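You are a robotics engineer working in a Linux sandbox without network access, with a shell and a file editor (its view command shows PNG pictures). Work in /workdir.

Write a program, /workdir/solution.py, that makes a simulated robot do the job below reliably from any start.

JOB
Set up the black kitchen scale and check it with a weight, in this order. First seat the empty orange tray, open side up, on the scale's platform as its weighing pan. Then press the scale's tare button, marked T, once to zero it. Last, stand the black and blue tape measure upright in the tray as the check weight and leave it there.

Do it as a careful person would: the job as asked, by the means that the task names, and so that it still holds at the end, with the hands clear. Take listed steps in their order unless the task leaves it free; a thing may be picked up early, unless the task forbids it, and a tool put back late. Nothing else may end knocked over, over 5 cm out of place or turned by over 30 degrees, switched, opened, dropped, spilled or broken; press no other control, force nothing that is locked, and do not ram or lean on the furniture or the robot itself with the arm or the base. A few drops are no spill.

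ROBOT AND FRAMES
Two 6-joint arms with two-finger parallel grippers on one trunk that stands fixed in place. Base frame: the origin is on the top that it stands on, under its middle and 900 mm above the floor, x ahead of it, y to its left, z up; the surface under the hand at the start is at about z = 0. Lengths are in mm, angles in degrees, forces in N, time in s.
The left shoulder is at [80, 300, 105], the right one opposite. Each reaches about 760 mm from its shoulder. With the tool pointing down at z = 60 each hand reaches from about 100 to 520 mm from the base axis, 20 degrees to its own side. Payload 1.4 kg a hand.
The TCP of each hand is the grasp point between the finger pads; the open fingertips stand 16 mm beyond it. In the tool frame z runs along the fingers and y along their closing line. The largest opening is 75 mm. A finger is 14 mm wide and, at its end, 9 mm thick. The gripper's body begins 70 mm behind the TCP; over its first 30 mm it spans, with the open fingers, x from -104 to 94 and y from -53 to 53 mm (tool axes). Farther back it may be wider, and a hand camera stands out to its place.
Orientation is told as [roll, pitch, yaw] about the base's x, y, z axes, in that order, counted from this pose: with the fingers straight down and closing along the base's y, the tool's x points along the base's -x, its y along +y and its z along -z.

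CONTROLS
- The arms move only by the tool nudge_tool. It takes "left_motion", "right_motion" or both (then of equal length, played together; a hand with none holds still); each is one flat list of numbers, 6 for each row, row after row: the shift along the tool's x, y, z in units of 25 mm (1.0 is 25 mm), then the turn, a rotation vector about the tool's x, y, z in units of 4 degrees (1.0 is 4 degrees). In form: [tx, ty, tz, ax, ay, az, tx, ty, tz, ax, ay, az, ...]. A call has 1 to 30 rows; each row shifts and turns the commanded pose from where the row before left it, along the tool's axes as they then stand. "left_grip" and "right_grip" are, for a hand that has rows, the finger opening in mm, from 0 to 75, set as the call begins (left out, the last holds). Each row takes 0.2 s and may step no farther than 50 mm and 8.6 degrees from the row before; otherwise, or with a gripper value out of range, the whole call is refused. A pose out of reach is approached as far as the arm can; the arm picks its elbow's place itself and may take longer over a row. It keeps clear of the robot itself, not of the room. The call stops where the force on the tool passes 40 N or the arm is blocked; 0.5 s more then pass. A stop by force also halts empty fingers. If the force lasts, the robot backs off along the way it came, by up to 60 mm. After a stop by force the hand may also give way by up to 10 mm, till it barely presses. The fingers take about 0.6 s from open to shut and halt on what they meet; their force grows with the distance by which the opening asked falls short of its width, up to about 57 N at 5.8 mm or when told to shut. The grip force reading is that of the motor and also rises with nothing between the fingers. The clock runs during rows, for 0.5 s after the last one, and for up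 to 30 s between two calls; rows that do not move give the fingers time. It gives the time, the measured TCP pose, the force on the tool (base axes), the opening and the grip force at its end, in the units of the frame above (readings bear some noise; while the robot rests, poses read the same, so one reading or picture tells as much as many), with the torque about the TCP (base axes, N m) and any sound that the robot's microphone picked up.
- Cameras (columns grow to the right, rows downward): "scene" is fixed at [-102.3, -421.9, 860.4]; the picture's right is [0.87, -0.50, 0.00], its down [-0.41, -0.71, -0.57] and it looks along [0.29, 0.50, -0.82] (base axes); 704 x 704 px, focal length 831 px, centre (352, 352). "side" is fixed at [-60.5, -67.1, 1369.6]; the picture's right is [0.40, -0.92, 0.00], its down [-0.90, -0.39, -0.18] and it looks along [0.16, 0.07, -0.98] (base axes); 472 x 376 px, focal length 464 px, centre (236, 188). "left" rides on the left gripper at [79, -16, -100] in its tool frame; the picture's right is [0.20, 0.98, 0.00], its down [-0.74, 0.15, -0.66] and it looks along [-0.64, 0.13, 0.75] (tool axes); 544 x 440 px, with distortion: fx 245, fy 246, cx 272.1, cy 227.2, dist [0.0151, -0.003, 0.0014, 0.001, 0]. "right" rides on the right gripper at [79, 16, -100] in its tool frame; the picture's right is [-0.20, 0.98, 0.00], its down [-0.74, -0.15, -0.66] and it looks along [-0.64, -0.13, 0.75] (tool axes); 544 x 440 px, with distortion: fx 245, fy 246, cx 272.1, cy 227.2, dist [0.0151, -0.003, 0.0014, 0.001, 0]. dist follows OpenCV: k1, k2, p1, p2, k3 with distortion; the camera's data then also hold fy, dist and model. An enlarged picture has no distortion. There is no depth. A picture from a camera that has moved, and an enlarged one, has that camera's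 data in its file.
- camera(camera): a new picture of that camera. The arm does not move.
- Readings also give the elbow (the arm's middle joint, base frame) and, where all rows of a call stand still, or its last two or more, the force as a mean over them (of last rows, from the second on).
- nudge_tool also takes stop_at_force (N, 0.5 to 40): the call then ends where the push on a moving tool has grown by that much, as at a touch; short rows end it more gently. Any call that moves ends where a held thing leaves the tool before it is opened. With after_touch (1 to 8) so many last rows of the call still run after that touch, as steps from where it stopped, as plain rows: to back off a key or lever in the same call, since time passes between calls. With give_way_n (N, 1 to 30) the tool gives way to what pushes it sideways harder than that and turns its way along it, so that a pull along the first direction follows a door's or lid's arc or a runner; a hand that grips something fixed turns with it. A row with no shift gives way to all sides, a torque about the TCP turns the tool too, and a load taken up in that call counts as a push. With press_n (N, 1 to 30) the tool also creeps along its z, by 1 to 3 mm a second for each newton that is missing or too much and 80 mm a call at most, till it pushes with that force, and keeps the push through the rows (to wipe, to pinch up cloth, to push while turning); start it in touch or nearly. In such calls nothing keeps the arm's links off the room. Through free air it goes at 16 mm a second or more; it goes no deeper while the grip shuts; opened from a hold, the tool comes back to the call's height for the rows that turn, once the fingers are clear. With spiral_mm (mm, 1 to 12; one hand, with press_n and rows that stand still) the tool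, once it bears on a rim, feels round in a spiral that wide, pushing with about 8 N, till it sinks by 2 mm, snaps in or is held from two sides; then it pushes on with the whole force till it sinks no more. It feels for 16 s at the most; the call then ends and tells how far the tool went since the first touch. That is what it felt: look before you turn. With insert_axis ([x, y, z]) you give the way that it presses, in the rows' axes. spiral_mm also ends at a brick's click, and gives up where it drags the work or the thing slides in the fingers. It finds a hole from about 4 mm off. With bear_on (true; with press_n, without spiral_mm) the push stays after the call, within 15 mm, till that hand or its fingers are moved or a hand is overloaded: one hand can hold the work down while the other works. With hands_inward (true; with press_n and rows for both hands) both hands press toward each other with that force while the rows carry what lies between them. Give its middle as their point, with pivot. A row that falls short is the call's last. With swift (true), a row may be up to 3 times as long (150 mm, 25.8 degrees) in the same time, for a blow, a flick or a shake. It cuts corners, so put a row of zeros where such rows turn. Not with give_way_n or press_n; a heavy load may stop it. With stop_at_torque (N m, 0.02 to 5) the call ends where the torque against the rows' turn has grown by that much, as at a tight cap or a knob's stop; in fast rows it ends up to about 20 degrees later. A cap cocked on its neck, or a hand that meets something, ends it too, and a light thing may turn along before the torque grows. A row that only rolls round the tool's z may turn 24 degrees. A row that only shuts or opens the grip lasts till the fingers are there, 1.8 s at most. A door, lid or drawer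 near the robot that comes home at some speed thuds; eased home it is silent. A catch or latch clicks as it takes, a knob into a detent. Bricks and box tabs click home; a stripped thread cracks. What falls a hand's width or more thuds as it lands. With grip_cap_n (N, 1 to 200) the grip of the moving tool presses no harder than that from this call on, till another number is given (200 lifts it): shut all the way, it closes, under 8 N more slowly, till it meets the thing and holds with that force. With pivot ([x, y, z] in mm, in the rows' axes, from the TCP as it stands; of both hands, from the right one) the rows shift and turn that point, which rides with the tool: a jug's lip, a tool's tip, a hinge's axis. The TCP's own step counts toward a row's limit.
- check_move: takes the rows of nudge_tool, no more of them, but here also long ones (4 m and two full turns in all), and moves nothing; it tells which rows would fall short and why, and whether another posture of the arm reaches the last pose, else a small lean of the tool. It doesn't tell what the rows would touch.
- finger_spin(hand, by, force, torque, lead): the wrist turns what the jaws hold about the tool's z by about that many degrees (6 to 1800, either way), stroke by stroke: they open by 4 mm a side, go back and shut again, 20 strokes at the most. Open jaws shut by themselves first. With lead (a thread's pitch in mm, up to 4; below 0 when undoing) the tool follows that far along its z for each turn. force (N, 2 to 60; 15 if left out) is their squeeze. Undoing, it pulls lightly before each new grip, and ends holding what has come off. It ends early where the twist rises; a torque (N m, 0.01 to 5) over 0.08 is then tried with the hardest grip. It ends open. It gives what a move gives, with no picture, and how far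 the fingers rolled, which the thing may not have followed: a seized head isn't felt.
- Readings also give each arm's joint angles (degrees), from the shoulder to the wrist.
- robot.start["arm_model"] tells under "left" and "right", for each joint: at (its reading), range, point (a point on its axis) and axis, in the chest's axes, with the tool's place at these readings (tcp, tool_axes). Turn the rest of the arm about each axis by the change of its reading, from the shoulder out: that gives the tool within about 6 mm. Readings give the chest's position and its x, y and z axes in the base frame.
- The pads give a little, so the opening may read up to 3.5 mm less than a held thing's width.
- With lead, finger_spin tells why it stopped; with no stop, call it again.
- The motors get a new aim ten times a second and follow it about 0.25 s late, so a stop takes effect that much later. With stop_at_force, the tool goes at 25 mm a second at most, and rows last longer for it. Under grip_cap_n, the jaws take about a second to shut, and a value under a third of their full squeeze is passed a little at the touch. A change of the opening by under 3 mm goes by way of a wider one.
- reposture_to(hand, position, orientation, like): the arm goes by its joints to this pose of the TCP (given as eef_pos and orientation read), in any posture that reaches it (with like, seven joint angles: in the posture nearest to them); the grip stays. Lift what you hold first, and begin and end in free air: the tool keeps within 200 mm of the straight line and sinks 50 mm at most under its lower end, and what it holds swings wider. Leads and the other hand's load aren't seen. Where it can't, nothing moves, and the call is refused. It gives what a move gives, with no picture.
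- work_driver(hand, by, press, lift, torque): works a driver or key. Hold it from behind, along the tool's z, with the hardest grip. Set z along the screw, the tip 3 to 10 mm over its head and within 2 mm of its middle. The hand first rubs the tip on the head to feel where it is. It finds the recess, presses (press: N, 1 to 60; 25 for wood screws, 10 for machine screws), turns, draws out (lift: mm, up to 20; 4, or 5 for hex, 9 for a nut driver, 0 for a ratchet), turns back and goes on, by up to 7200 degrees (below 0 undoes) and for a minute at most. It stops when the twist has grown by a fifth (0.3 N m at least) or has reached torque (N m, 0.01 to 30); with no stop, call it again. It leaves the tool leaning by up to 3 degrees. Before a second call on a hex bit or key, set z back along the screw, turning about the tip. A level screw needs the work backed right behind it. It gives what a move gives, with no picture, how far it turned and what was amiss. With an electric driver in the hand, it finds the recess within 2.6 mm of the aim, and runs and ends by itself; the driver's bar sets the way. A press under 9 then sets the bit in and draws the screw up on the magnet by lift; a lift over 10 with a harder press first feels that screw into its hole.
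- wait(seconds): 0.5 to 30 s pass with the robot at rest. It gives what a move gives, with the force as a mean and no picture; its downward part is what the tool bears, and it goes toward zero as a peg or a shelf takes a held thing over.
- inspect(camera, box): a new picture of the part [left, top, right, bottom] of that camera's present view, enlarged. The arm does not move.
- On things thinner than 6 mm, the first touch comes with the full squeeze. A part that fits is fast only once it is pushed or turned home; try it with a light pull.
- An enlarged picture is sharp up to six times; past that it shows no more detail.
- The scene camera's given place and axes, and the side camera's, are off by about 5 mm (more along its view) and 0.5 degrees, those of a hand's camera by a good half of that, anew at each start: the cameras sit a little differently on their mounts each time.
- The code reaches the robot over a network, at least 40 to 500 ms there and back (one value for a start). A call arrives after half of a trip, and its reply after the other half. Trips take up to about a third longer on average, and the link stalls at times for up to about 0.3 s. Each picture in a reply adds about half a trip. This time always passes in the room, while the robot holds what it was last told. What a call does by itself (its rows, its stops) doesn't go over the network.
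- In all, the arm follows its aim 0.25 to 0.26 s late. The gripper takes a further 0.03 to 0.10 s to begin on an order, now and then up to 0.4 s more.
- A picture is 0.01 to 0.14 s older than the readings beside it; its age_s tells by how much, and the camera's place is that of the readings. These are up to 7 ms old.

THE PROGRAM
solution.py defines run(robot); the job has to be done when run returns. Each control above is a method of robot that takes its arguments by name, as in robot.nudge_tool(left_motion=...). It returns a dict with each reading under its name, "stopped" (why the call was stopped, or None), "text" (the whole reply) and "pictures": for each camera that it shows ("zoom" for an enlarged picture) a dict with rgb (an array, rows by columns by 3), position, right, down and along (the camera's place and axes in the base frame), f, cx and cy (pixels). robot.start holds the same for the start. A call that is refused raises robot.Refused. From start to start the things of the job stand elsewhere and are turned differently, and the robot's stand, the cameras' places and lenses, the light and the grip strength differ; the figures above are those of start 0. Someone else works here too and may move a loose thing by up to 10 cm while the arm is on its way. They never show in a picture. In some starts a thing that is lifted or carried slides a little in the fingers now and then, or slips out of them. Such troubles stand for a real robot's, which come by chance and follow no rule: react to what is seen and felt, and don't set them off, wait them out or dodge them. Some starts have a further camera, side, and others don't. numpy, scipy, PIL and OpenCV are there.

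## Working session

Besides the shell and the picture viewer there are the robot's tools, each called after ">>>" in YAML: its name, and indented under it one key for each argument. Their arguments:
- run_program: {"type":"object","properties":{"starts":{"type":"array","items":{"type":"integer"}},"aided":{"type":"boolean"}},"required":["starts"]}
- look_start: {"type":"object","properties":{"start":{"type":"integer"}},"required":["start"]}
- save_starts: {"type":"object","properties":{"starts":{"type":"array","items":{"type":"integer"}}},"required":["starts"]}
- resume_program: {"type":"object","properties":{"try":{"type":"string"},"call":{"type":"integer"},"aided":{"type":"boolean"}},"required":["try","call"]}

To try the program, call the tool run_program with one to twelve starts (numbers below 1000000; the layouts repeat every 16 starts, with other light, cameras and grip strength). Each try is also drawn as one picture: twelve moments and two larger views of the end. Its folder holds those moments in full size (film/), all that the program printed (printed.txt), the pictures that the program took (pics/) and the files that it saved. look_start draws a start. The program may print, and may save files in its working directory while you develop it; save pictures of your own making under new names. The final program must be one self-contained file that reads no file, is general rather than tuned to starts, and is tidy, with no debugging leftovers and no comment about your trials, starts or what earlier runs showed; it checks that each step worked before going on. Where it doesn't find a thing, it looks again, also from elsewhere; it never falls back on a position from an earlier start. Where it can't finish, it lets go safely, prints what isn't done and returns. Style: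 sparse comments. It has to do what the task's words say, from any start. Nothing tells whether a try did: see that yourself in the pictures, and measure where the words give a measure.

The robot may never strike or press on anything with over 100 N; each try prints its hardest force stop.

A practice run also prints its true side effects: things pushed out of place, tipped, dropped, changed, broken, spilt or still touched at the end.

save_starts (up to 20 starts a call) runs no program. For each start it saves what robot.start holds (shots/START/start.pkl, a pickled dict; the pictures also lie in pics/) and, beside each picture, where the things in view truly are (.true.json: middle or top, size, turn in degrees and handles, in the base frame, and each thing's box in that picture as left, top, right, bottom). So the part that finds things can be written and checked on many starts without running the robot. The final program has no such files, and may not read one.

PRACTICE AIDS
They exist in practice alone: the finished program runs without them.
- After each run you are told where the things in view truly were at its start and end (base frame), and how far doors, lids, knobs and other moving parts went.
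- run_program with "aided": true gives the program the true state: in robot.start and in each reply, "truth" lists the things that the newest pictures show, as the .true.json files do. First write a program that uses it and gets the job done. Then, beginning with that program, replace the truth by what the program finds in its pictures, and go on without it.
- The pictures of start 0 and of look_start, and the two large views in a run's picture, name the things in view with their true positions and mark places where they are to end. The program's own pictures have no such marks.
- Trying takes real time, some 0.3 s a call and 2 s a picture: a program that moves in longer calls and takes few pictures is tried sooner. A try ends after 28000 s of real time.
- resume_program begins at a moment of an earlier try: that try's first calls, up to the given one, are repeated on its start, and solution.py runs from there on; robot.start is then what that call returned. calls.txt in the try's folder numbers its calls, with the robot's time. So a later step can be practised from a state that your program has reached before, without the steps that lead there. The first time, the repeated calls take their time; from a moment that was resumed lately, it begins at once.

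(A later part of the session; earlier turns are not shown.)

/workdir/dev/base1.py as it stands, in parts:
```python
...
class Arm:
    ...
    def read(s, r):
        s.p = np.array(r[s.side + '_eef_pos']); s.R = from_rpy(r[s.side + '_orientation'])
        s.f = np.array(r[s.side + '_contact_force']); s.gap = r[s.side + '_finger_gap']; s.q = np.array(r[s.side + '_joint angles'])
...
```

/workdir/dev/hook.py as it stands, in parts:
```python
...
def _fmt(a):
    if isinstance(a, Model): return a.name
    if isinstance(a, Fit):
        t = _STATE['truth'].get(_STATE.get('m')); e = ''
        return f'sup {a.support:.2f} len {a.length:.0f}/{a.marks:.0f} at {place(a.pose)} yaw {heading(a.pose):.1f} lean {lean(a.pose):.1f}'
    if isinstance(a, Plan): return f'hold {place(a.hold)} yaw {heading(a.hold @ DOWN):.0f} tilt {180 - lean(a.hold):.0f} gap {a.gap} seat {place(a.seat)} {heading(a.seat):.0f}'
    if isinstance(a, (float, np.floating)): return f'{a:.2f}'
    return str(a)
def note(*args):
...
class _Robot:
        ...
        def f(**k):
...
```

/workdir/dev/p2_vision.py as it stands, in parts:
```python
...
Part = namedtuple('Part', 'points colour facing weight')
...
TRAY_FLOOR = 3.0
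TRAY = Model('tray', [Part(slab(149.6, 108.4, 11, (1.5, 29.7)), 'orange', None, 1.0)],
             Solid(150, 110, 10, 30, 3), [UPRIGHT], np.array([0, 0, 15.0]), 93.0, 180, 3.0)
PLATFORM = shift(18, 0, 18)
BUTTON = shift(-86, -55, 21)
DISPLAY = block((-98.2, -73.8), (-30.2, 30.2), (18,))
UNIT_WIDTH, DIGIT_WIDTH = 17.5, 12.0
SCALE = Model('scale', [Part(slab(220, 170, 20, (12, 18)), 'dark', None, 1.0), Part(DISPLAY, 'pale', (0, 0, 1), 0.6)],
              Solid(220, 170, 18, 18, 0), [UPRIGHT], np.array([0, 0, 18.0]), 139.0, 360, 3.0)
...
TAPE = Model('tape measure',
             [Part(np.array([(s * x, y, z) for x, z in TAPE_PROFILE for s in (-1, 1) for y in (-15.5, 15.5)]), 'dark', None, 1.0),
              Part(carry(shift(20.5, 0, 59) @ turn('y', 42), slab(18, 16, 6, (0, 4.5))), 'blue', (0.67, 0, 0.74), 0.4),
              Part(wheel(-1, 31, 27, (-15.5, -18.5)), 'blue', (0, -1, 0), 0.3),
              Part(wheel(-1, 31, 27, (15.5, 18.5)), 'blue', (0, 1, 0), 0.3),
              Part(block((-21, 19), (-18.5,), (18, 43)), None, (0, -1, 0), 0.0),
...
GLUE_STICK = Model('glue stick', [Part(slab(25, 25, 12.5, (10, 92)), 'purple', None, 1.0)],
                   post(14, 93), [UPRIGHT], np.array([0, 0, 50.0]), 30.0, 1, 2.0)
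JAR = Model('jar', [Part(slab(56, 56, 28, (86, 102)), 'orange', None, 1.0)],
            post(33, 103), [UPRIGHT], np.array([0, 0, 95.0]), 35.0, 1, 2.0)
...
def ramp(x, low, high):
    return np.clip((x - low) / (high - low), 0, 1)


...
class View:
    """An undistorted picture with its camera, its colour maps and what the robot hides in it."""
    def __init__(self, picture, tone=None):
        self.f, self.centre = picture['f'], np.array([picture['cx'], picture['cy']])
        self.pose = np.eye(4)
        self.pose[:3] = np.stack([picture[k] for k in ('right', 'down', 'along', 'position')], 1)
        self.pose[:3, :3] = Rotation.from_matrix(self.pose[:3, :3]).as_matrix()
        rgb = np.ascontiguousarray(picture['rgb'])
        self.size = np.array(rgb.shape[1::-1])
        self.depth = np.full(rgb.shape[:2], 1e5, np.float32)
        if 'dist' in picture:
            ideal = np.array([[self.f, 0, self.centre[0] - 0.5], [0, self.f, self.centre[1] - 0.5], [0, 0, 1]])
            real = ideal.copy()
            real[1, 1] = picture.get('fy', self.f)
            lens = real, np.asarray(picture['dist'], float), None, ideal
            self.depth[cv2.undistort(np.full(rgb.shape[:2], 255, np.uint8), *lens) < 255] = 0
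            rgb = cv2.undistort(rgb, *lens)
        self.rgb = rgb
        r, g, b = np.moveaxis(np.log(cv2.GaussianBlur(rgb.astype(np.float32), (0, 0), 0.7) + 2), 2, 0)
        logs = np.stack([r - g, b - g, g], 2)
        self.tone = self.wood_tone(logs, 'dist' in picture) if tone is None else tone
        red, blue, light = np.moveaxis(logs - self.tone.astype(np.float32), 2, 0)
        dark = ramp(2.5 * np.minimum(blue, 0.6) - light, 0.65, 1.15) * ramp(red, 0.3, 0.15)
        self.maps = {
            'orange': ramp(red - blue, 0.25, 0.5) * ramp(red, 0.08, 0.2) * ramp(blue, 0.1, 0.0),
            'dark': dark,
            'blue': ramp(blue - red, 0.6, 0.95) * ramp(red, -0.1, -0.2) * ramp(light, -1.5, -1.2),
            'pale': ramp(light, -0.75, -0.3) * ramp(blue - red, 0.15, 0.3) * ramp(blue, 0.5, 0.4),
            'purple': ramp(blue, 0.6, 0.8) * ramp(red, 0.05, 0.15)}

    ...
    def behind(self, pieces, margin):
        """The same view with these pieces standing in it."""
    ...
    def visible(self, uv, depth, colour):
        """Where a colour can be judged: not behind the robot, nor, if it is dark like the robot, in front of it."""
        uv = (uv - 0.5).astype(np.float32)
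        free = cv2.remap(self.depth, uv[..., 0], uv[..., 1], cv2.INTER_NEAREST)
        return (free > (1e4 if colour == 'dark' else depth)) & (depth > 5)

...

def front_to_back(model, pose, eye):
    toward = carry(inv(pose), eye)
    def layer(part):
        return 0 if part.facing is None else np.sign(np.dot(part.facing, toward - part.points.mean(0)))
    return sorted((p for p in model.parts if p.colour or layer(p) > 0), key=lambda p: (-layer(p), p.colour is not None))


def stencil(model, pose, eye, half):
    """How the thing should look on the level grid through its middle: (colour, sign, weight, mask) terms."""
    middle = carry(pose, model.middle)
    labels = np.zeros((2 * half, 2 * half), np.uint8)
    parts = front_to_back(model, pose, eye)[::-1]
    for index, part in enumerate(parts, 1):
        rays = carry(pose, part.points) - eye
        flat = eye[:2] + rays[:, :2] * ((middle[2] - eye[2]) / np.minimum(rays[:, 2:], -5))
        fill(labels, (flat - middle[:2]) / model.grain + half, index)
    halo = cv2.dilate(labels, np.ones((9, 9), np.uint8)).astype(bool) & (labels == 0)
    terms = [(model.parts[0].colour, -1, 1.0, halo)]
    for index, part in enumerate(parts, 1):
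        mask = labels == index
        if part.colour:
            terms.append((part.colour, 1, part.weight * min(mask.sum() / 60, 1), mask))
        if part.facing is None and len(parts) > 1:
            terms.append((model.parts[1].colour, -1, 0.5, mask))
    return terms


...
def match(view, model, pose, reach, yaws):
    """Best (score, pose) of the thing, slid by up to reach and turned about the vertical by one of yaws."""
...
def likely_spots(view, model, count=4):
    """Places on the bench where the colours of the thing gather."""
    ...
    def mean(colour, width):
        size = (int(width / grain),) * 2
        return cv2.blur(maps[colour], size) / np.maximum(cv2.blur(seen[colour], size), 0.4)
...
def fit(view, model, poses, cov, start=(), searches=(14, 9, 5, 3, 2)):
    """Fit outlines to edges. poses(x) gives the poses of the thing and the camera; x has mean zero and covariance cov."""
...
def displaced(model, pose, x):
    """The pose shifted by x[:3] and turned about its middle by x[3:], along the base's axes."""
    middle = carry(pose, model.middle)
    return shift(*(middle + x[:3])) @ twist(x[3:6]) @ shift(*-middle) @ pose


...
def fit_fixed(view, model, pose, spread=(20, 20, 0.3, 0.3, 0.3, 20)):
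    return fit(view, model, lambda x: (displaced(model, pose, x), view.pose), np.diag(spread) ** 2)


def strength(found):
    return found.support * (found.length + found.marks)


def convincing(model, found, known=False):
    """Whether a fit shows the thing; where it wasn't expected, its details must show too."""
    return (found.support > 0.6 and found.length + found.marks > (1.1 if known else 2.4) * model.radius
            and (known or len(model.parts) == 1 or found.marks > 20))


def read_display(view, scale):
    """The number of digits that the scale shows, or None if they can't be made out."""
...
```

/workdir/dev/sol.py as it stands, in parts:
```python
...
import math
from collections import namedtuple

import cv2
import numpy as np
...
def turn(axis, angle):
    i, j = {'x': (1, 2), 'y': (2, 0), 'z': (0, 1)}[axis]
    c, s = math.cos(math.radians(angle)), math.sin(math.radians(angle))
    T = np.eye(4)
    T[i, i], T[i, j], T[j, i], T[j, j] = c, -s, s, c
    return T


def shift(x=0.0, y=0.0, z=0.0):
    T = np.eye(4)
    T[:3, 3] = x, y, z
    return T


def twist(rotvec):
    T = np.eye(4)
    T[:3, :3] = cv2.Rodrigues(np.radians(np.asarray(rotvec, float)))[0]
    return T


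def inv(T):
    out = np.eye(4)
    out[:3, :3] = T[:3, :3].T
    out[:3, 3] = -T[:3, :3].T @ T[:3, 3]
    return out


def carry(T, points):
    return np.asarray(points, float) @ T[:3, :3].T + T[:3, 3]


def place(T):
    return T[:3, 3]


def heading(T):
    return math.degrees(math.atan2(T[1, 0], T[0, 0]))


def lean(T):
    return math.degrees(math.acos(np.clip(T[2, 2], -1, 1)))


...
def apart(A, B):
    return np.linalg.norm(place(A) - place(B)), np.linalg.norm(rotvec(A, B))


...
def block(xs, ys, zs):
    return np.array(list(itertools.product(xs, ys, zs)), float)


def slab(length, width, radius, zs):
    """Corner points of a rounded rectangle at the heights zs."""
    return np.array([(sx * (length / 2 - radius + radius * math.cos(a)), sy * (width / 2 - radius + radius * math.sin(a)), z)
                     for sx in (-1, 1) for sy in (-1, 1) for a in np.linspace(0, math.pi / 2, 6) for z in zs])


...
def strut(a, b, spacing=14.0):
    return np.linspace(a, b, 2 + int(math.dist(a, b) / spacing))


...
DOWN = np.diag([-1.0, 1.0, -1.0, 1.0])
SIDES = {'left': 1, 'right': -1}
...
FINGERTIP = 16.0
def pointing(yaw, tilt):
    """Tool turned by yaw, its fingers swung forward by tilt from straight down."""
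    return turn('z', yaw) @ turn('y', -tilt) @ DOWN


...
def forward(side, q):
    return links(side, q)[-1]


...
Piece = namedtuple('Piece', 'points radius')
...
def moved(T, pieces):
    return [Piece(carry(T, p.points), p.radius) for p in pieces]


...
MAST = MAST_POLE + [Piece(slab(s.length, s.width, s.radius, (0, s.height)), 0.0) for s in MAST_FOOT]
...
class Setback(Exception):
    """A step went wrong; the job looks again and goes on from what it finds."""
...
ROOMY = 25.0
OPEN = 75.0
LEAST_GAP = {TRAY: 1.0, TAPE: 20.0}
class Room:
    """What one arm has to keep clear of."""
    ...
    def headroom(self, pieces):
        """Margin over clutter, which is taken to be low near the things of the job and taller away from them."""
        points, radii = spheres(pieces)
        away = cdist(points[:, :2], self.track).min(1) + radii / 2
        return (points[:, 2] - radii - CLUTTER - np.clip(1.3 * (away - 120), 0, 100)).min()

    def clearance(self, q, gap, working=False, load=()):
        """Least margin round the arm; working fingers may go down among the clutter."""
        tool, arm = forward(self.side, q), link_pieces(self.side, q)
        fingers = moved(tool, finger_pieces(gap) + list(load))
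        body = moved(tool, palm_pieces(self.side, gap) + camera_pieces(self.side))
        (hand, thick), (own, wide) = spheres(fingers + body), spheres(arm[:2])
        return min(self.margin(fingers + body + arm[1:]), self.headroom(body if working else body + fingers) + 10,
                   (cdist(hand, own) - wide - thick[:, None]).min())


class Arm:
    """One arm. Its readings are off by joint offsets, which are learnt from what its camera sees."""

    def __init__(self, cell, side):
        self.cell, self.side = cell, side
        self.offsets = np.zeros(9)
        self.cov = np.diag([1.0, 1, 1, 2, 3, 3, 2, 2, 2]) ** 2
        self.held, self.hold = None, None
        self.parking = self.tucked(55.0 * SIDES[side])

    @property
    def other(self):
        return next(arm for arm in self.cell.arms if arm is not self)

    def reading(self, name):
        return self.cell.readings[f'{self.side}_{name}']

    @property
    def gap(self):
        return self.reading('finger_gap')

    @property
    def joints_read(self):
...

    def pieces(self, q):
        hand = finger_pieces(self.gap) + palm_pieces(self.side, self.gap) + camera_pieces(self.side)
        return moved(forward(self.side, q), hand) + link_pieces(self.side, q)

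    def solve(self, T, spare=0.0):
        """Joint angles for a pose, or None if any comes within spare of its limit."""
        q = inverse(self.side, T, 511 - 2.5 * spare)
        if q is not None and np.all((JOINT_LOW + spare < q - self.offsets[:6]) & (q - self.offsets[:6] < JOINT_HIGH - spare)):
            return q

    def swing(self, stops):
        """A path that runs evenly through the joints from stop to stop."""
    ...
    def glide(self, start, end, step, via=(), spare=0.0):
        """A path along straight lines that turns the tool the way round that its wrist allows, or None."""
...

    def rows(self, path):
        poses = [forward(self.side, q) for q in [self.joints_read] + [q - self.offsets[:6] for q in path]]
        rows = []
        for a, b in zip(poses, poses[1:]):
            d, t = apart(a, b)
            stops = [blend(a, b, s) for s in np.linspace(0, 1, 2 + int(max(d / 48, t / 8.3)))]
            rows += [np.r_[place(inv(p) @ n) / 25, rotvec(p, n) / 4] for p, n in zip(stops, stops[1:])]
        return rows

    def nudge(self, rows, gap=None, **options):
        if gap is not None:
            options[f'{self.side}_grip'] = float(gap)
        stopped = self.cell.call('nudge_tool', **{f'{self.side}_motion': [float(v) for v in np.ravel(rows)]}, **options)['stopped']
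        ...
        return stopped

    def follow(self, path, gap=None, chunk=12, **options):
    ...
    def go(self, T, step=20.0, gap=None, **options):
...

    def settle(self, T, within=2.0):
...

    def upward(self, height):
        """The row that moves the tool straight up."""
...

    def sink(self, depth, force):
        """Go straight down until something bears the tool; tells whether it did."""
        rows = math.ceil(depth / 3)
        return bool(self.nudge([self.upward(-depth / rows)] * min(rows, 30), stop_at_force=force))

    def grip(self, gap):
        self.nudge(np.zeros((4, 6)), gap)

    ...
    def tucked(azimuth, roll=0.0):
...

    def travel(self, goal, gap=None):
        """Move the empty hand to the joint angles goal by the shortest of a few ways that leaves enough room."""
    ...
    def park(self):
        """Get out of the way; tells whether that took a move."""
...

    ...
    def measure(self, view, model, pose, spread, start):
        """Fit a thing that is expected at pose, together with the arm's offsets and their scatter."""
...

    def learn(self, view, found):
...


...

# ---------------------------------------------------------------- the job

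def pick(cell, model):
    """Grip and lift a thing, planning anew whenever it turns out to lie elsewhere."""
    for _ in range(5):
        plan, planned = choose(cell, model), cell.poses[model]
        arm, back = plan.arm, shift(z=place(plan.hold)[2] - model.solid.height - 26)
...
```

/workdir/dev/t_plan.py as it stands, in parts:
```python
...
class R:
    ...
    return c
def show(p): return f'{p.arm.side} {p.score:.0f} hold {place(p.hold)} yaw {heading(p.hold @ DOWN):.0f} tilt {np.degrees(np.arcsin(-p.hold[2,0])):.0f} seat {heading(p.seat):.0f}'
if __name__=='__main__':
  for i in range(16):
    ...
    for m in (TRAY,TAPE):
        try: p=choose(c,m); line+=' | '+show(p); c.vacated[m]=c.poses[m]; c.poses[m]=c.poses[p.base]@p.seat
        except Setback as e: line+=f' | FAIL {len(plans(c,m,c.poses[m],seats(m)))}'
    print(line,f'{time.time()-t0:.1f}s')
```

```bash
cd /workdir/dev; mkdir -p old; cp p?_*.py old/; python3 - <<'E'
import re
s=open('p2_vision.py').read()
s=s.replace("""            'dark': dark,
""","""            'dark': dark,
            'black': dark * ramp(blue - red, 0.74, 0.6),
""")
s=s.replace("Part(slab(220, 170, 20, (12, 18)), 'dark'","Part(slab(220, 170, 20, (12, 18)), 'black'")
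s=s.replace("(1e4 if colour == 'dark' else depth)","(1e4 if colour in ('dark', 'black') else depth)")
# skip details seen edge-on
s=s.replace("""        if part.colour:
            pixel = view.f""","""        if part.colour and abs(aspect(part, pose, place(camera))) > 0.25:
            pixel = view.f""")
s=s.replace("""def front_to_back(model, pose, eye):
    toward = carry(inv(pose), eye)
    def layer(part):
        return 0 if part.facing is None else np.sign(np.dot(part.facing, toward - part.points.mean(0)))
""","""def aspect(part, pose, eye):
    \"\"\"How squarely a part faces the eye, from -1 to 1.\"\"\"
    toward = carry(inv(pose), eye) - part.points.mean(0)
    return 1.0 if part.facing is None else np.dot(part.facing, toward) / np.linalg.norm(toward)


def front_to_back(model, pose, eye):
    def layer(part):
        return 0 if part.facing is None else np.sign(aspect(part, pose, eye))
""")
s=s.replace("""            and (known or len(model.parts) == 1 or found.marks > 20))""","""            and (known or found.marks >= {SCALE: 80, TAPE: 20}.get(model, 0)))""")
open('p2_vision.py','w').write(s)

s=open('p3_motion.py').read()
s=s.replace("""        return min(self.margin(fingers + body + arm[1:]), self.headroom(body if working else body + fingers) + 10,
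""","""        if hand[:, 2].min() < 3:
            return -math.inf
        return min(self.margin(fingers + body + arm[1:]), self.headroom(body if working else body + fingers) + 10,
""")
old=s[s.index("    def sink(self"):s.index("    def grip(self")]
s=s.replace(old,'''    def lower(self, T):
        """Go down gently to a pose, or until something bears the tool."""
        for _ in range(4):
            if place(self.pose)[2] < place(T)[2] + 1.5 or self.reading('contact_force')[2] > 4:
                break
            self.nudge(self.rows(self.glide(self.pose, shift(z=-1) @ T, 4))[:30], stop_at_force=12)

    def withdraw(self):
        """Back off along the fingers, leaning the hand if the wrist needs it."""
        ends = (self.pose @ shift(z=-back) @ turn('y', -tilt) for back in (50, 35, 20) for tilt in (0, 6, 12))
        self.follow(next(filter(None, (self.glide(self.pose, end, 12) for end in ends)), None))

''')
s=s.replace("""    def rows(self, path):
""","""    def rows(self, path):
        if path is None:
            raise Setback(f'the {self.side} hand cannot get there')
""")
open('p3_motion.py','w').write(s)
E
cat > p4_cell.py <<'E'

# ---------------------------------------------------------------- finding the things

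NEIGHBOURS = (JAR, GLUE_STICK)

# Scatter of a believed pose, along and about the base's axes.
CLOSE = 4, 4, 0.5, 0.4, 0.4, 2
ROUGH = 9, 9, 0.5, 0.4, 0.4, 1.5
UNKNOWN = 25, 25, 0.5, 0.4, 0.4, 15
ASKEW = 25, 25, 10, 10, 10, 15


def body(model):
    return [Piece(np.vstack([part.points for part in model.parts]), 0.0)]


def outline(model):
    s = model.solid
    corners = block((-s.length / 2, s.length / 2), (-s.width / 2, s.width / 2), (0,))[[0, 1, 3, 2, 0]]
    ring = np.vstack([strut(a, b, 18) for a, b in zip(corners, corners[1:])])
    return [Piece(np.vstack([ring, ring + (0, 0, s.height)]), 0.0)]


def lowest(model, pose):
    return carry(pose, body(model)[0].points)[:, 2].min()


class Cell:
    """The robot with its cameras, and what it knows of the bench."""

    def __init__(self, robot):
        self.robot, self.readings = robot, robot.start
        self.arms = [Arm(self, side) for side in SIDES]
        self.cameras = [name for name in ('scene', 'side') if name in robot.start['pictures']]
        self.poses, self.spreads, self.vacated = {}, {}, {}
        self.pressed, self.clicked, self.tared = False, False, False

    def call(self, control, **arguments):
        try:
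            reply = getattr(self.robot, control)(**arguments)
        except self.robot.Refused as refusal:
            raise Setback(f'{control} was refused: {refusal}') from None
        if 'time_s' in reply:
            self.readings = reply
        return reply

    def fixed_view(self, camera, box=None, tone=None):
        if box is None:
            picture = self.call('camera', camera=camera)['pictures'][camera]
        else:
            picture = self.call('inspect', camera=camera, box=box)['pictures']['zoom']
        return View(picture, tone).behind(MAST + [p for arm in self.arms for p in arm.pieces(arm.joints)], 4)

    def among_others(self, view, model):
        others = {SCALE: (TRAY, TAPE, JAR), TRAY: (TAPE, JAR), TAPE: (JAR,)}.get(model, ())
        poses = {**self.poses, **{arm.held: arm.load for arm in self.arms if arm.held}}
        return view.behind([p for m in others if m in poses for p in moved(poses[m], body(m))], 3)

    def covers(self, base, spot, margin=0.0):
        if base not in self.poses:
            return False
        x, y, _ = carry(inv(self.poses[base]), (spot[0], spot[1], 0))
        return abs(x) < base.solid.length / 2 + margin and abs(y) < base.solid.width / 2 + margin

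    def resting(self, model, spot, stance):
        """The thing in that stance on whatever lies under the spot."""
        bases = {TRAY: {SCALE: SCALE.solid.height}, TAPE: {SCALE: SCALE.solid.height, TRAY: TRAY_FLOOR}}.get(model, {})
        return shift(spot[0], spot[1], sum(top for base, top in bases.items() if self.covers(base, spot))) @ stance

    def levelled(self, model, pose):
        stance = max(model.stances, key=lambda s: s[2, :3] @ pose[2, :3])
        flat = pose @ inv(stance)
        return self.resting(model, place(flat), turn('z', heading(flat)) @ stance)

    def candidates(self, view, model, spots, reach):
        found = [match(view, model, self.resting(model, spot, stance), reach, range(0, model.symmetry, 12))
                 for spot in spots for stance in model.stances]
        return [self.levelled(model, pose) for score, pose in sorted(found, key=lambda f: -f[0])[:3] if score > 0.25]

    def spot(self, camera, view, model):
        """Look for a thing in a fixed camera's picture, and make sure of it in an enlarged one."""
        for pose in self.candidates(self.among_others(view, model), model, likely_spots(view, model), 45):
            box = view.box(carry(pose, model.middle), model.radius + 45)
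            if box:
                close = self.among_others(self.fixed_view(camera, box, view.tone), model)
                score, pose = match(close, model, pose, 15, range(0, model.symmetry, 6))
                found = fit_fixed(close, model, pose)
                note('fixed', camera, model, score, found, close)
                if score > 0.55 and convincing(model, found):
                    self.poses[model], self.spreads[model] = found.pose, ROUGH
                    return True
        return False

    def survey(self, models):
        """Find things with the fixed cameras; gives those that they don't show."""
        missing = list(models)
        for camera in self.cameras:
            if missing:
                view = self.fixed_view(camera)
                missing = [model for model in missing if not self.spot(camera, view, model)]
        return missing

    def accept(self, arm, view, model, found, flat):
        if flat and model not in NEIGHBOURS:
            arm.learn(view, found)
        self.poses[model], self.spreads[model] = found.pose, CLOSE

    def track(self, arm, view, model):
        """Measure a thing in a hand's picture near where it was last seen."""
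        close, known = self.among_others(view, model), self.levelled(model, self.poses[model])
        start = match(close, model, known, 60, range(-12, 13, 4) if model.symmetry > 1 else [0])[1]
        found = max((arm.measure(close, model, known, self.spreads[model], s) for s in (known, start)), key=strength)
        if found.surprise > 25:
            found = arm.measure(close, model, self.levelled(model, found.pose), UNKNOWN, found.pose)
        note('hand', arm.side, model, found.surprise, found, close)
        if convincing(model, found, apart(found.pose, known)[0] < 25) and found.surprise < 25:
            self.accept(arm, view, model, found, True)
            return True
        return False

    def search(self, arm, view, model, spots, reach):
        """Look for a thing in a hand's picture in any stance, also resting askew on something."""
        close = self.among_others(view, model)
        starts = self.candidates(close, model, spots, reach)
        for spread in (UNKNOWN, ASKEW) if model in (TRAY, TAPE) else (UNKNOWN,):
            fits = [arm.measure(close, model, start, spread, start) for start in starts]
            for found in sorted(fits, key=lambda f: -strength(f)):
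                note('search', arm.side, model, found.surprise, found, close)
                if convincing(model, found) and found.surprise < 25:
                    self.accept(arm, view, model, found, spread is UNKNOWN)
                    return True
        return False

    def look(self, arm, *models):
        view = arm.view()
        for model in models:
            if not self.track(arm, view, model) and not self.search(arm, view, model, [place(self.poses[model])], 120):
                del self.poses[model]
                raise Setback(f'the {model.name} is not where it was')
        for neighbour in NEIGHBOURS:
            if neighbour not in self.poses:
                self.search(arm, view, neighbour, likely_spots(view, neighbour, 2), 45)
            elif math.dist(place(self.poses[neighbour]), place(arm.pose)) < 260:
                self.track(arm, view, neighbour)
        return view

    def find(self, *models):
        """Locate whatever is not known: from the fixed cameras, then with the arms out of the way, then from the hands."""
        missing = self.survey(m for m in models if m not in self.poses)
        if missing and any([arm.park() for arm in self.arms]):
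            missing = self.survey(missing)
        for azimuth, arm in itertools.product((-10, -60, -95, 55, 110), self.arms):
            if missing:
                arm.travel(arm.tucked(azimuth * SIDES[arm.side]), OPEN)
                view = arm.view()
                missing = self.survey(m for m in missing if not self.search(arm, view, m, likely_spots(view, m), 45))
        if missing:
            raise Setback(f'the {missing[0].name} was not found')
E
cat > p5_plan.py <<'E'

# ---------------------------------------------------------------- planning

# A hold is the tool's pose in the thing's frame; the fingers come down at entry and go on to it from there.
Hold = namedtuple('Hold', 'pose entry gap cost')
# A seat is the thing's pose in the frame of base, or on the bench if that is None.
Seat = namedtuple('Seat', 'base pose cost')
Plan = namedtuple('Plan', 'score arm hold seat')
CARRY_HEIGHT = 60.0


def holds(model, pose):
    if model is TRAY:
        walls = (0, 53, 0), (180, 53, 0), (90, 73.5, 15), (270, 73.5, 15)
        spots = [(turn('z', yaw) @ shift(0, out, 30), 32.0, cost) for yaw, out, cost in walls]
    else:
        spots = [(shift(z=42), 68.0, 0), (shift(z=52), 54.0, 8)]
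    ways = [(spot @ pointing(yaw, tilt), 0, gap, cost + 0.1 * abs(tilt))
            for spot, gap, cost in spots for yaw in (0, 180) for tilt in range(-10, 40, 5)]
    if model is TAPE and lean(pose) > 20:
        ways += [(shift(z=24) @ pointing(yaw, tilt) @ shift(z=-7), 40, OPEN, 15) for yaw in (90, 270) for tilt in range(-70, 75, 4)]
    return [Hold(T, shift(z=lead) @ T, gap, cost) for T, lead, gap, cost in ways if lean(pose @ T) > 125]


def seats(model):
    """Where a thing is to end."""
    if model is TRAY:
        return [Seat(SCALE, PLATFORM @ turn('z', yaw), 0 if yaw % 180 else 4) for yaw in range(0, 360, 90)]
    return [Seat(TRAY, shift(z=TRAY_FLOOR) @ turn('z', yaw), 0) for yaw in range(0, 360, 15)]


def stopovers(cell, model):
    """Bare places on the bench where a thing can be put down to be gripped anew."""
    spots = [(cell.vacated[model], 0)] if model in cell.vacated else []
    if model is TAPE and TRAY in cell.vacated:
        spots += [(cell.vacated[TRAY], yaw) for yaw in range(0, 360, 30)]
    return [Seat(None, spot @ turn('z', yaw), 30) for spot, yaw in spots]


def tipped(model, seat, hold, angle):
    """The seat tipped about the fingers' closing line onto an edge, from where the thing settles by itself."""
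    pose = displaced(model, seat.pose, np.r_[0, 0, 0, angle * (seat.pose @ hold)[:3, 1]])
    return Seat(seat.base, shift(z=lowest(model, seat.pose) - lowest(model, pose)) @ pose, seat.cost + abs(angle))


def goal(cell, seat):
    return seat.pose if seat.base is None else cell.poses[seat.base] @ seat.pose


def lifted(model, pose):
    return shift(z=max(CARRY_HEIGHT - lowest(model, pose), 15)) @ pose


def ease(arm, room, T, gap, backs=(90, 70, 50)):
    """Clearance at a working pose and on the way back from it along the fingers, and the pose at the end of that way."""
    q = arm.solve(T, 4)
    for back in backs if q is not None else ():
        hover = T @ shift(z=-back)
        up = arm.solve(hover, 4)
        if up is not None:
            return min(ROOMY, room.clearance(q, gap, True), room.clearance(up, gap, True)) - 0.1 * (backs[0] - back), hover
    return -math.inf, None


def carry_path(arm, model, hold, start, end, spare=0.0):
    """The lowest way with enough room from one pose of a held thing to another."""
    room, load = Room(arm, arm.cell.poses, model), moved(inv(hold), outline(model))
    a, b = place(start @ hold), place(end @ hold)
    across = np.cross(b - a, (0, 0, 1)) / max(math.dist(a[:2], b[:2]), 1)
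    best = 0.0, None
    for up, aside in itertools.product((0, 25, 55), (0, 40, -40, 80, -80)):
        bend = aside * across + (0, 0, up)
        path = arm.glide(start @ hold, end @ hold, 22, (a + 0.25 * (b - a) + bend, a + 0.75 * (b - a) + bend), spare)
        if path:
            margin = min(ROOMY, *(room.clearance(q, 30, load=load) for q in path[:-1] or path)) - 0.08 * up - 0.03 * abs(aside)
            best = max(best, (margin, path), key=lambda b: b[0])
    return best[1]


def placings(arm, room, model, hold, options, angles):
    """The seats that the hand reaches with this hold, each with its clearance."""
    options = [tipped(model, seat, hold.pose, angle) if angle else seat for seat in options for angle in angles]
    rated = [(ease(arm, room, goal(arm.cell, seat) @ hold.pose, hold.gap, (60, 50))[0], seat) for seat in options]
    return [(put, seat) for put, seat in rated if put > 0]


def plans(cell, model, options, angles):
    pose, found = cell.poses[model], []
    for arm in cell.arms:
        room = Room(arm, cell.poses, model)
        for hold in holds(model, pose):
            pick = min(ease(arm, room, pose @ T, hold.gap)[0] for T in (hold.pose, hold.entry))
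            for put, seat in placings(arm, room, model, hold, options, angles) if pick > 0 else ():
                found.append(Plan(min(pick, put) + 0.3 * (pick + put) - hold.cost - seat.cost, arm, hold, seat))
    return sorted(found, key=lambda plan: -plan.score)


def choose(cell, model):
    """The best arm, hold and seat, straight to the end if that can be done."""
    start = lifted(model, cell.poses[model])
    for options, angles in ((seats(model), (0,)), (stopovers(cell, model), (0,)), (seats(model) + stopovers(cell, model), (-18, -10, 10, 18))):
        for plan in plans(cell, model, options, angles)[:12]:
            if carry_path(plan.arm, model, plan.hold.pose, start, lifted(model, goal(cell, plan.seat)), 6):
                note('plan', plan.arm.side, model, plan.score, plan, None)
                return plan
    raise Setback(f'no way found to move the {model.name}')


def choose_seat(arm, gap, options):
    """The best seat for what the hand holds, as it holds it, and the way there."""
    cell, model = arm.cell, arm.held
    rated = placings(arm, Room(arm, cell.poses, model), model, Hold(arm.hold, arm.hold, gap, 0), options, (0, -10, 10, -18, 18))
    for _, seat in sorted(rated, key=lambda r: r[1].cost - r[0] + 0.1 * apart(arm.load, goal(cell, r[1]))[1])[:8]:
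        if carry_path(arm, model, arm.hold, arm.load, lifted(model, goal(cell, seat))):
            note('seat', seat.base, place(seat.pose), heading(seat.pose), lean(seat.pose))
            return seat
    raise Setback(f'no place found to put the {model.name} down')


def viewpoint(cell, model, aslant=0):
    """The arm and its joint angles for a clear look at a thing; the scale is seen from its front, turned by aslant."""
    middle, best = shift(*carry(cell.poses[model], model.middle)), (0.0, None, None)
    for arm in cell.arms:
        room, effort = Room(arm, cell.poses), 0.02 * math.dist(place(arm.pose), place(middle))
        for yaw, tilt in itertools.product(range(-180, 180, 15), range(0, 40, 5)):
            q = arm.solve(middle @ pointing(yaw, tilt) @ shift(0.25 * model.radius, 0, -130), 4)
            if q is not None:
                askew = abs((yaw - aslant - heading(cell.poses[model]) + 180) % 360 - 180) if model is SCALE else abs(q[5])
                score = min(room.clearance(q, OPEN), 40) + 20 - 0.3 * tilt - 0.2 * askew - effort
                best = max(best, (score, arm, q), key=lambda b: b[0])
    if best[1] is None:
        raise Setback(f'no hand can get a view of the {model.name}')
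    return best[1:]


def press_pose(cell):
    """The arm and its tool's pose, in the scale's frame, with the shut fingertips on the tare button."""
    best = 0.0, None, None
    for arm in cell.arms:
        room, effort = Room(arm, cell.poses, SCALE), 0.02 * math.dist(place(arm.pose), place(cell.poses[SCALE]))
        for yaw, tilt in itertools.product(range(-180, 180, 15), range(0, 30, 5)):
            press = BUTTON @ pointing(yaw, tilt) @ shift(-min(tilt, 5), 0, -FINGERTIP)
            score = ease(arm, room, cell.poses[SCALE] @ press, 0, (70, 50))[0] + 10 - 0.3 * tilt - 0.12 * abs(yaw) - effort
            best = max(best, (score, arm, press), key=lambda b: b[0])
    if best[1] is None:
        raise Setback('no hand can get at the tare button')
    return best[1:]
E
cat > p6_job.py <<'E'

# ---------------------------------------------------------------- the job

def pick(cell, model):
    """Grip and lift a thing, planning anew whenever it turns out to lie elsewhere."""
    def in_place():
        cell.look(arm, model)
        d, t = apart(planned, cell.poses[model])
        return d < 25 and t < 10

    for _ in range(5):
        plan, planned = choose(cell, model), cell.poses[model]
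        arm, hold = plan.arm, plan.hold
        near = hold.entry @ shift(z=-(42 if model is TRAY else 50))
        arm.travel(arm.solve(ease(arm, Room(arm, cell.poses, model), planned @ hold.entry, hold.gap)[1]), hold.gap)
        if in_place():
            arm.go(cell.poses[model] @ near)
            if in_place():
                break
            arm.withdraw()
    else:
        raise Setback(f'the {model.name} does not stay in place')
    pose = cell.poses[model]
    arm.settle(pose @ near)
    arm.go(pose @ hold.entry, 6, stop_at_force=16)
    if not np.allclose(hold.entry, hold.pose):
        cell.look(arm, model)
        pose = cell.poses[model]
        arm.settle(pose @ hold.entry, 1.0)
        arm.go(pose @ hold.pose, 6, stop_at_force=16)
    arm.grip(0)
    note('gripped', arm.gap, place(inv(pose) @ arm.pose))
    if arm.gap < LEAST_GAP[model]:
        cell.spreads[model] = UNKNOWN
        raise Setback(f'the fingers missed the {model.name}')
    del cell.poses[model]
    if lean(pose) < 3 and place(pose)[2] < 3:
        cell.vacated[model] = pose
    arm.held, arm.hold = model, inv(pose) @ arm.pose
    arm.go(lifted(model, pose) @ arm.hold, 12)
    return plan


def check_hold(arm):
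    """Measure how the thing sits in the fingers, where it may have slid or swung about their closing line."""
    view, model = arm.view(), arm.held
    def poses(x):
        return arm.pose @ shift(*x[:3]) @ twist(x[3:]) @ inv(arm.hold), view.pose
    starts = [(along, 0, out, 0, angle, 0) for along in (0, -15, 15) for out in (0, 10) for angle in (0, -15, 15)]
    found = max((fit(view, model, poses, np.diag([12.0, 3, 8, 3, 15, 2]) ** 2, start) for start in starts),
                key=lambda f: strength(f) - 2 * f.surprise)
    note('held', arm.side, model, f'{found.x} gap {arm.gap}', found, view)
    if convincing(model, found, True) and (model is TRAY or max(apart(found.pose, arm.load)) > 9):
        arm.hold = inv(found.pose) @ arm.pose
    return view


def put(cell, arm, gap, options, seat=None):
    """Carry the held thing to a seat, set it down there and let go."""
    model, arrived = arm.held, False
    for _ in range(5):
        view = check_hold(arm)
        if arrived and seat.base and not cell.track(arm, view, seat.base):
            cell.spreads[seat.base] = UNKNOWN
            raise Setback(f'the {seat.base.name} is not where it was')
        if seat is None or not placings(arm, Room(arm, cell.poses, model), model, Hold(arm.hold, arm.hold, gap, 0), [seat], (0,)):
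            seat, arrived = choose_seat(arm, gap, options), False
        above = lifted(model, goal(cell, seat))
        if arrived and max(apart(arm.load, above)) < 25:
            break
        arm.follow(carry_path(arm, model, arm.hold, arm.load, above), chunk=7)
        arrived = True
    else:
        raise Setback(f'the {model.name} does not stay in the fingers')
    end = goal(cell, seat) @ arm.hold
    arm.settle(shift(z=14) @ end)
    arm.lower(end)
    note('set down', place(arm.load) - place(goal(cell, seat)), arm.reading('contact_force'))
    release(cell, arm, gap)


def release(cell, arm, gap):
    model = arm.held
    cell.poses[model], cell.spreads[model], arm.held = cell.levelled(model, arm.load), UNKNOWN, None
    arm.grip(gap)
    arm.withdraw()


def move(cell, model):
    plan = pick(cell, model)
    put(cell, plan.arm, plan.hold.gap, seats(model) + stopovers(cell, model), plan.seat)


def examine(cell, *models, aslant=0):
    """Go and look at things from close by."""
    arm, joints = viewpoint(cell, models[0], aslant)
    if np.abs(joints - arm.joints).max() > 6 or arm.gap < OPEN - 10:
        arm.travel(joints, OPEN)
    return arm, cell.look(arm, *models)


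def on_scale(cell):
    return [model for model in (SCALE, TRAY, TAPE) if model in cell.poses and cell.covers(SCALE, place(cell.poses[model]))]


def press(cell):
    arm, touch = press_pose(cell)
    arm.travel(arm.solve(cell.poses[SCALE] @ touch @ shift(z=-50)), 0)
    for _ in range(4):
        cell.look(arm, SCALE)
        above = shift(z=14) @ cell.poses[SCALE] @ touch
        if apart(arm.pose, above)[0] < 8:
            break
        arm.go(above)
    else:
        raise Setback('the fingers do not come over the tare button')
    arm.settle(above)
    note('above', place(arm.pose) - place(above))
    cell.pressed = True
    arm.nudge([arm.upward(-2.5)] * 11 + [arm.upward(10)] * 3, stop_at_force=8, after_touch=3)
    cell.clicked = 'click' in cell.readings['text']
    note('pressed', cell.clicked, place(arm.pose), [l for l in cell.readings['text'].split('\n') if 'touch' in l])
    arm.withdraw()


def tare(cell):
    """Press the button, and again only if the display shows that the press did not take."""
    if not cell.pressed:
        press(cell)
    shown = []
    for aslant in (0, 30, -30):
        arm, view = examine(cell, *on_scale(cell), aslant=aslant)
        box = view.box(carry(cell.poses[SCALE], DISPLAY.mean(0)), 50)
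        shown.append(box and read_display(arm.view(box, view.tone), cell.poses[SCALE]))
        note('digits', shown)
        if shown[-1] == 1 or shown[-1] and not cell.clicked:
            break
    cell.tared = cell.pressed = 1 in shown or cell.clicked and not any(shown)
    if not cell.tared:
        raise Setback('the scale does not show zero')


def tray_seated(cell):
    """Whether the tray sits on the platform; once the scale is zeroed, a small offset is left alone."""
    if TRAY not in cell.poses or SCALE not in cell.poses:
        return False
    pose, slack = inv(cell.poses[SCALE] @ PLATFORM) @ cell.poses[TRAY], 18 if cell.pressed else 9
    return math.hypot(*place(pose)) < slack and lean(pose) < 4 and abs((heading(pose) + 45) % 90 - 45) < slack


def tape_standing(cell):
    if TAPE not in cell.poses or TRAY not in cell.poses:
        return False
    pose = inv(cell.poses[TRAY]) @ cell.poses[TAPE]
    x, y, _ = np.abs(carry(pose, outline(TAPE)[0].points)).max(0)
    return lean(pose) < 10 and x < TRAY.solid.length / 2 - 3 and y < TRAY.solid.width / 2 - 3


def undone(cell):
    steps = (('the tray is not seated on the platform', tray_seated(cell)), ('the scale is not zeroed', cell.tared),
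             ('the tape measure does not stand in the tray', tape_standing(cell)))
    return [text for text, done in steps if not done]


def free_hands(cell):
    """After a setback, put down what is still held and back the fingers off."""
    for arm in cell.arms:
        if arm.held and arm.gap >= LEAST_GAP[arm.held]:
            put(cell, arm, arm.gap + 25, stopovers(cell, arm.held) or seats(arm.held))
        elif arm.held:
            release(cell, arm, OPEN)
        elif place(arm.pose)[2] < 90:
            arm.grip(max(arm.gap, 32))
            arm.withdraw()


def advance(cell):
    """Check what is in doubt and take the next step; tells whether the job is done."""
    cell.find(SCALE, TRAY, *[TAPE] * cell.tared)
    if any(cell.spreads[model] is not CLOSE for model in on_scale(cell)):
        examine(cell, *on_scale(cell))
    for model in (TRAY, TAPE):
        if model in cell.poses and cell.spreads[model] is UNKNOWN:
            examine(cell, model)
    note('state', undone(cell), place(inv(cell.poses[SCALE] @ PLATFORM) @ cell.poses[TRAY]))
    if not tray_seated(cell):
        move(cell, TRAY)
    elif not cell.tared:
        tare(cell)
    elif not tape_standing(cell):
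        move(cell, TAPE)
    else:
        return True
    return False


def finish(cell):
    """Leave nothing in the fingers, and the arms out of the way."""
    for arm in cell.arms:
        with suppress(Setback):
            if arm.held:
                arm.lower(shift(z=-lowest(arm.held, arm.load)) @ arm.pose)
        with suppress(Setback):
            if arm.held:
                release(cell, arm, min(arm.gap + 25, OPEN))
    for arm in cell.arms:
        with suppress(Setback):
            arm.park()


def run(robot):
    cell = Cell(robot)
    with suppress(Setback):
        for arm in cell.arms:
            arm.follow(arm.swing([arm.joints, arm.tucked(arm.joints[0]), arm.parking]), chunk=25)
        cell.survey((JAR, GLUE_STICK, SCALE, TRAY, TAPE))
    upset = False
    for _ in range(MOST_STEPS):
        try:
            if upset:
                free_hands(cell)
                upset = False
            if advance(cell):
                break
        except Setback as setback:
            note('SETBACK', str(setback))
            print(f'Setback: {setback}.')
            upset = True
    finish(cell)
    print('Not done: ' + '; '.join(undone(cell)) + '.' if undone(cell) else 'Done.')
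E
rm p4_job.py
python3 - <<'E'
s=open('p1_geom.py').read()
s=s.replace("from collections import namedtuple\n","from collections import namedtuple\nfrom contextlib import suppress\n")
open('p1_geom.py','w').write(s)
s=open('p3_motion.py').read()
s=s.replace("""    def pieces(self, q):""","""    @property
    def load(self):
        return self.pose @ inv(self.hold)

    def pieces(self, q):""")
open('p3_motion.py','w').write(s)
s=open('p6_job.py').read()
s=s.replace("""- the job

""","""- the job

MOST_STEPS = 20


""",1)
open('p6_job.py','w').write(s)
s=open('hook.py').read()
s=s.replace("""f'hold {place(a.hold)} yaw {heading(a.hold @ DOWN):.0f} tilt {180 - lean(a.hold):.0f} gap {a.gap} seat {place(a.seat)} {heading(a.seat):.0f}'""","""f'hold {place(a.hold.pose)} yaw {heading(a.hold.pose @ DOWN):.0f} tilt {np.degrees(np.arcsin(-a.hold.pose[2, 0])):.0f} gap {a.hold.gap} seat {place(a.seat.pose)} {heading(a.seat.pose):.0f} {lean(a.seat.pose):.0f}'""")
open('hook.py','w').write(s)
s=open('t_plan.py').read()
s=s.replace(s[s.index("def show"):s.index("if __name__")],"""def show(a): return f'{a.arm.side} {a.score:.0f} hold {place(a.hold.pose)} yaw {heading(a.hold.pose @ DOWN):.0f} tilt {np.degrees(np.arcsin(-a.hold.pose[2, 0])):.0f} seat {place(a.seat.pose)} {heading(a.seat.pose):.0f} {lean(a.seat.pose):.0f}'\n""")
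s=s.replace("c.poses[m]=c.poses[p.base]@p.seat","c.poses[m]=goal(c,p.seat)").replace("f' | FAIL {len(plans(c,m,c.poses[m],seats(m)))}'","' | FAIL'")
s=s.replace("    print(line,","    a,q=viewpoint(c,SCALE); b,T=press_pose(c); line+=f' | view {a.side[0]} {heading(forward(a.side,q)@DOWN):.0f} {180-lean(forward(a.side,q)):.0f} press {b.side[0]} {heading(T@DOWN):.0f} {180-lean(T):.0f}'\n    print(line,")
open('t_plan.py','w').write(s)
E
cat > build.py <<'E'
import sys,glob,re
src='\n'.join(open(p).read() for p in sorted(glob.glob('/workdir/dev/p[0-9]_*.py')))
open('/workdir/dev/sol.py','w').write(src)
if len(sys.argv)==1: src=re.sub(r'(?m)^ *note\(.*\n','',src)
for extra in sys.argv[1:]: src+='\n'+open('/workdir/dev/'+extra).read()
open('/workdir/solution.py','w').write(src)
E
python3 build.py hook.py; python3 t_plan.py
```

```text
0 | left 23 hold [ -0. -53.  30.] yaw -0 tilt 10 seat [18.  0. 18.] -90 0 | left 38 hold [ 0.  0. 42.] yaw 180 tilt 20 seat [0. 0. 3.] -105 0 | view l -0 15 press r 0 25 3.1s
1 | left 22 hold [ -0. -53.  30.] yaw -0 tilt 20 seat [18.  0. 18.] -90 0 | right 36 hold [ 0.  0. 42.] yaw 180 tilt 35 seat [0. 0. 3.] -90 0 | view l 0 15 press r 0 25 3.2s
2 | left 22 hold [ -0. -53.  30.] yaw -0 tilt 20 seat [18.  0. 18.] -90 0 | right 35 hold [ 0.  0. 42.] yaw 0 tilt 35 seat [0. 0. 3.] 90 0 | view l 0 15 press r 0 25 3.4s
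3 | left 23 hold [ -0. -53.  30.] yaw -0 tilt 10 seat [18.  0. 18.] -90 0 | left 38 hold [ 0.  0. 42.] yaw 0 tilt 20 seat [0. 0. 3.] 75 0 | view l -0 15 press r 0 25 3.1s
4 | left 23 hold [ -0. -53.  30.] yaw -0 tilt 10 seat [18.  0. 18.] -90 0 | left 35 hold [ 0.  0. 42.] yaw 0 tilt 20 seat [0. 0. 3.] 75 0 | view l -0 10 press r 0 25 4.2s
5 | left 23 hold [ -0. -53.  30.] yaw -0 tilt 10 seat [18.  0. 18.] -90 0 | left 30 hold [ 0.  0. 42.] yaw 0 tilt 20 seat [0. 0. 3.] 75 0 | view l -0 15 press r 0 25 3.2s
6 | left 23 hold [ -0. -53.  30.] yaw -0 tilt 10 seat [18.  0. 18.] -90 0 | left 35 hold [ 0.  0. 42.] yaw 0 tilt 20 seat [0. 0. 3.] 75 0 | view l -0 15 press r 0 25 3.6s
7 | right 23 hold [ 0. 53. 30.] yaw 180 tilt 10 seat [18.  0. 18.] 90 0 | right 38 hold [ 0.  0. 42.] yaw 0 tilt 15 seat [0. 0. 3.] -105 0 | view r -0 10 press r 0 25 4.0s
8 | left 23 hold [ -0. -53.  30.] yaw -0 tilt 10 seat [18.  0. 18.] -90 0 | left 36 hold [ 0.  0. 42.] yaw 0 tilt 35 seat [0. 0. 3.] 75 0 | view l -0 15 press r 0 25 3.5s
9 | left 22 hold [ -0. -53.  30.] yaw -0 tilt 20 seat [18.  0. 18.] -90 0 | right 10 hold [ 0.  0. 42.] yaw 0 tilt 35 seat [0. 0. 3.] 90 0 | view l 0 15 press r 0 25 3.1s
10 | left 23 hold [ -0. -53.  30.] yaw -0 tilt 10 seat [18.  0. 18.] -90 0 | left 38 hold [ 0.  0. 42.] yaw 180 tilt 20 seat [0. 0. 3.] -105 0 | view l -0 15 press r 0 25 3.1s
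11 | left 23 hold [ -0. -53.  30.] yaw -0 tilt 10 seat [18.  0. 18.] -90 0 | left -2 hold [ 0.  0. 52.] yaw 0 tilt 30 seat [0. 0. 3.] 60 0 | view l 0 10 press l 0 25 2.8s
12 | left 23 hold [ -0. -53.  30.] yaw -0 tilt 10 seat [18.  0. 18.] -90 0 | left 33 hold [ 0.  0. 42.] yaw 0 tilt 30 seat [0. 0. 3.] 75 0 | view l 0 10 press l 0 25 3.8s
13 | left 23 hold [ -0. -53.  30.] yaw -0 tilt 10 seat [18.  0. 18.] -90 0 | left 35 hold [ 0.  0. 42.] yaw 0 tilt 20 seat [0. 0. 3.] 75 0 | view l -0 15 press r 0 25 3.1s
14 | left 23 hold [ -0. -53.  30.] yaw -0 tilt 10 seat [18.  0. 18.] -90 0 | right 26 hold [ 0.  0. 42.] yaw 0 tilt 30 seat [0. 0. 3.] 75 0 | view l 0 15 press r 0 25 3.3s
15 | left 22 hold [ -0. -53.  30.] yaw -0 tilt 20 seat [18.  0. 18.] -90 0 | left 34 hold [ 0.  0. 42.] yaw 0 tilt 30 seat [0. 0. 3.] 75 0 | view l 0 15 press r 0 25 3.8s
```

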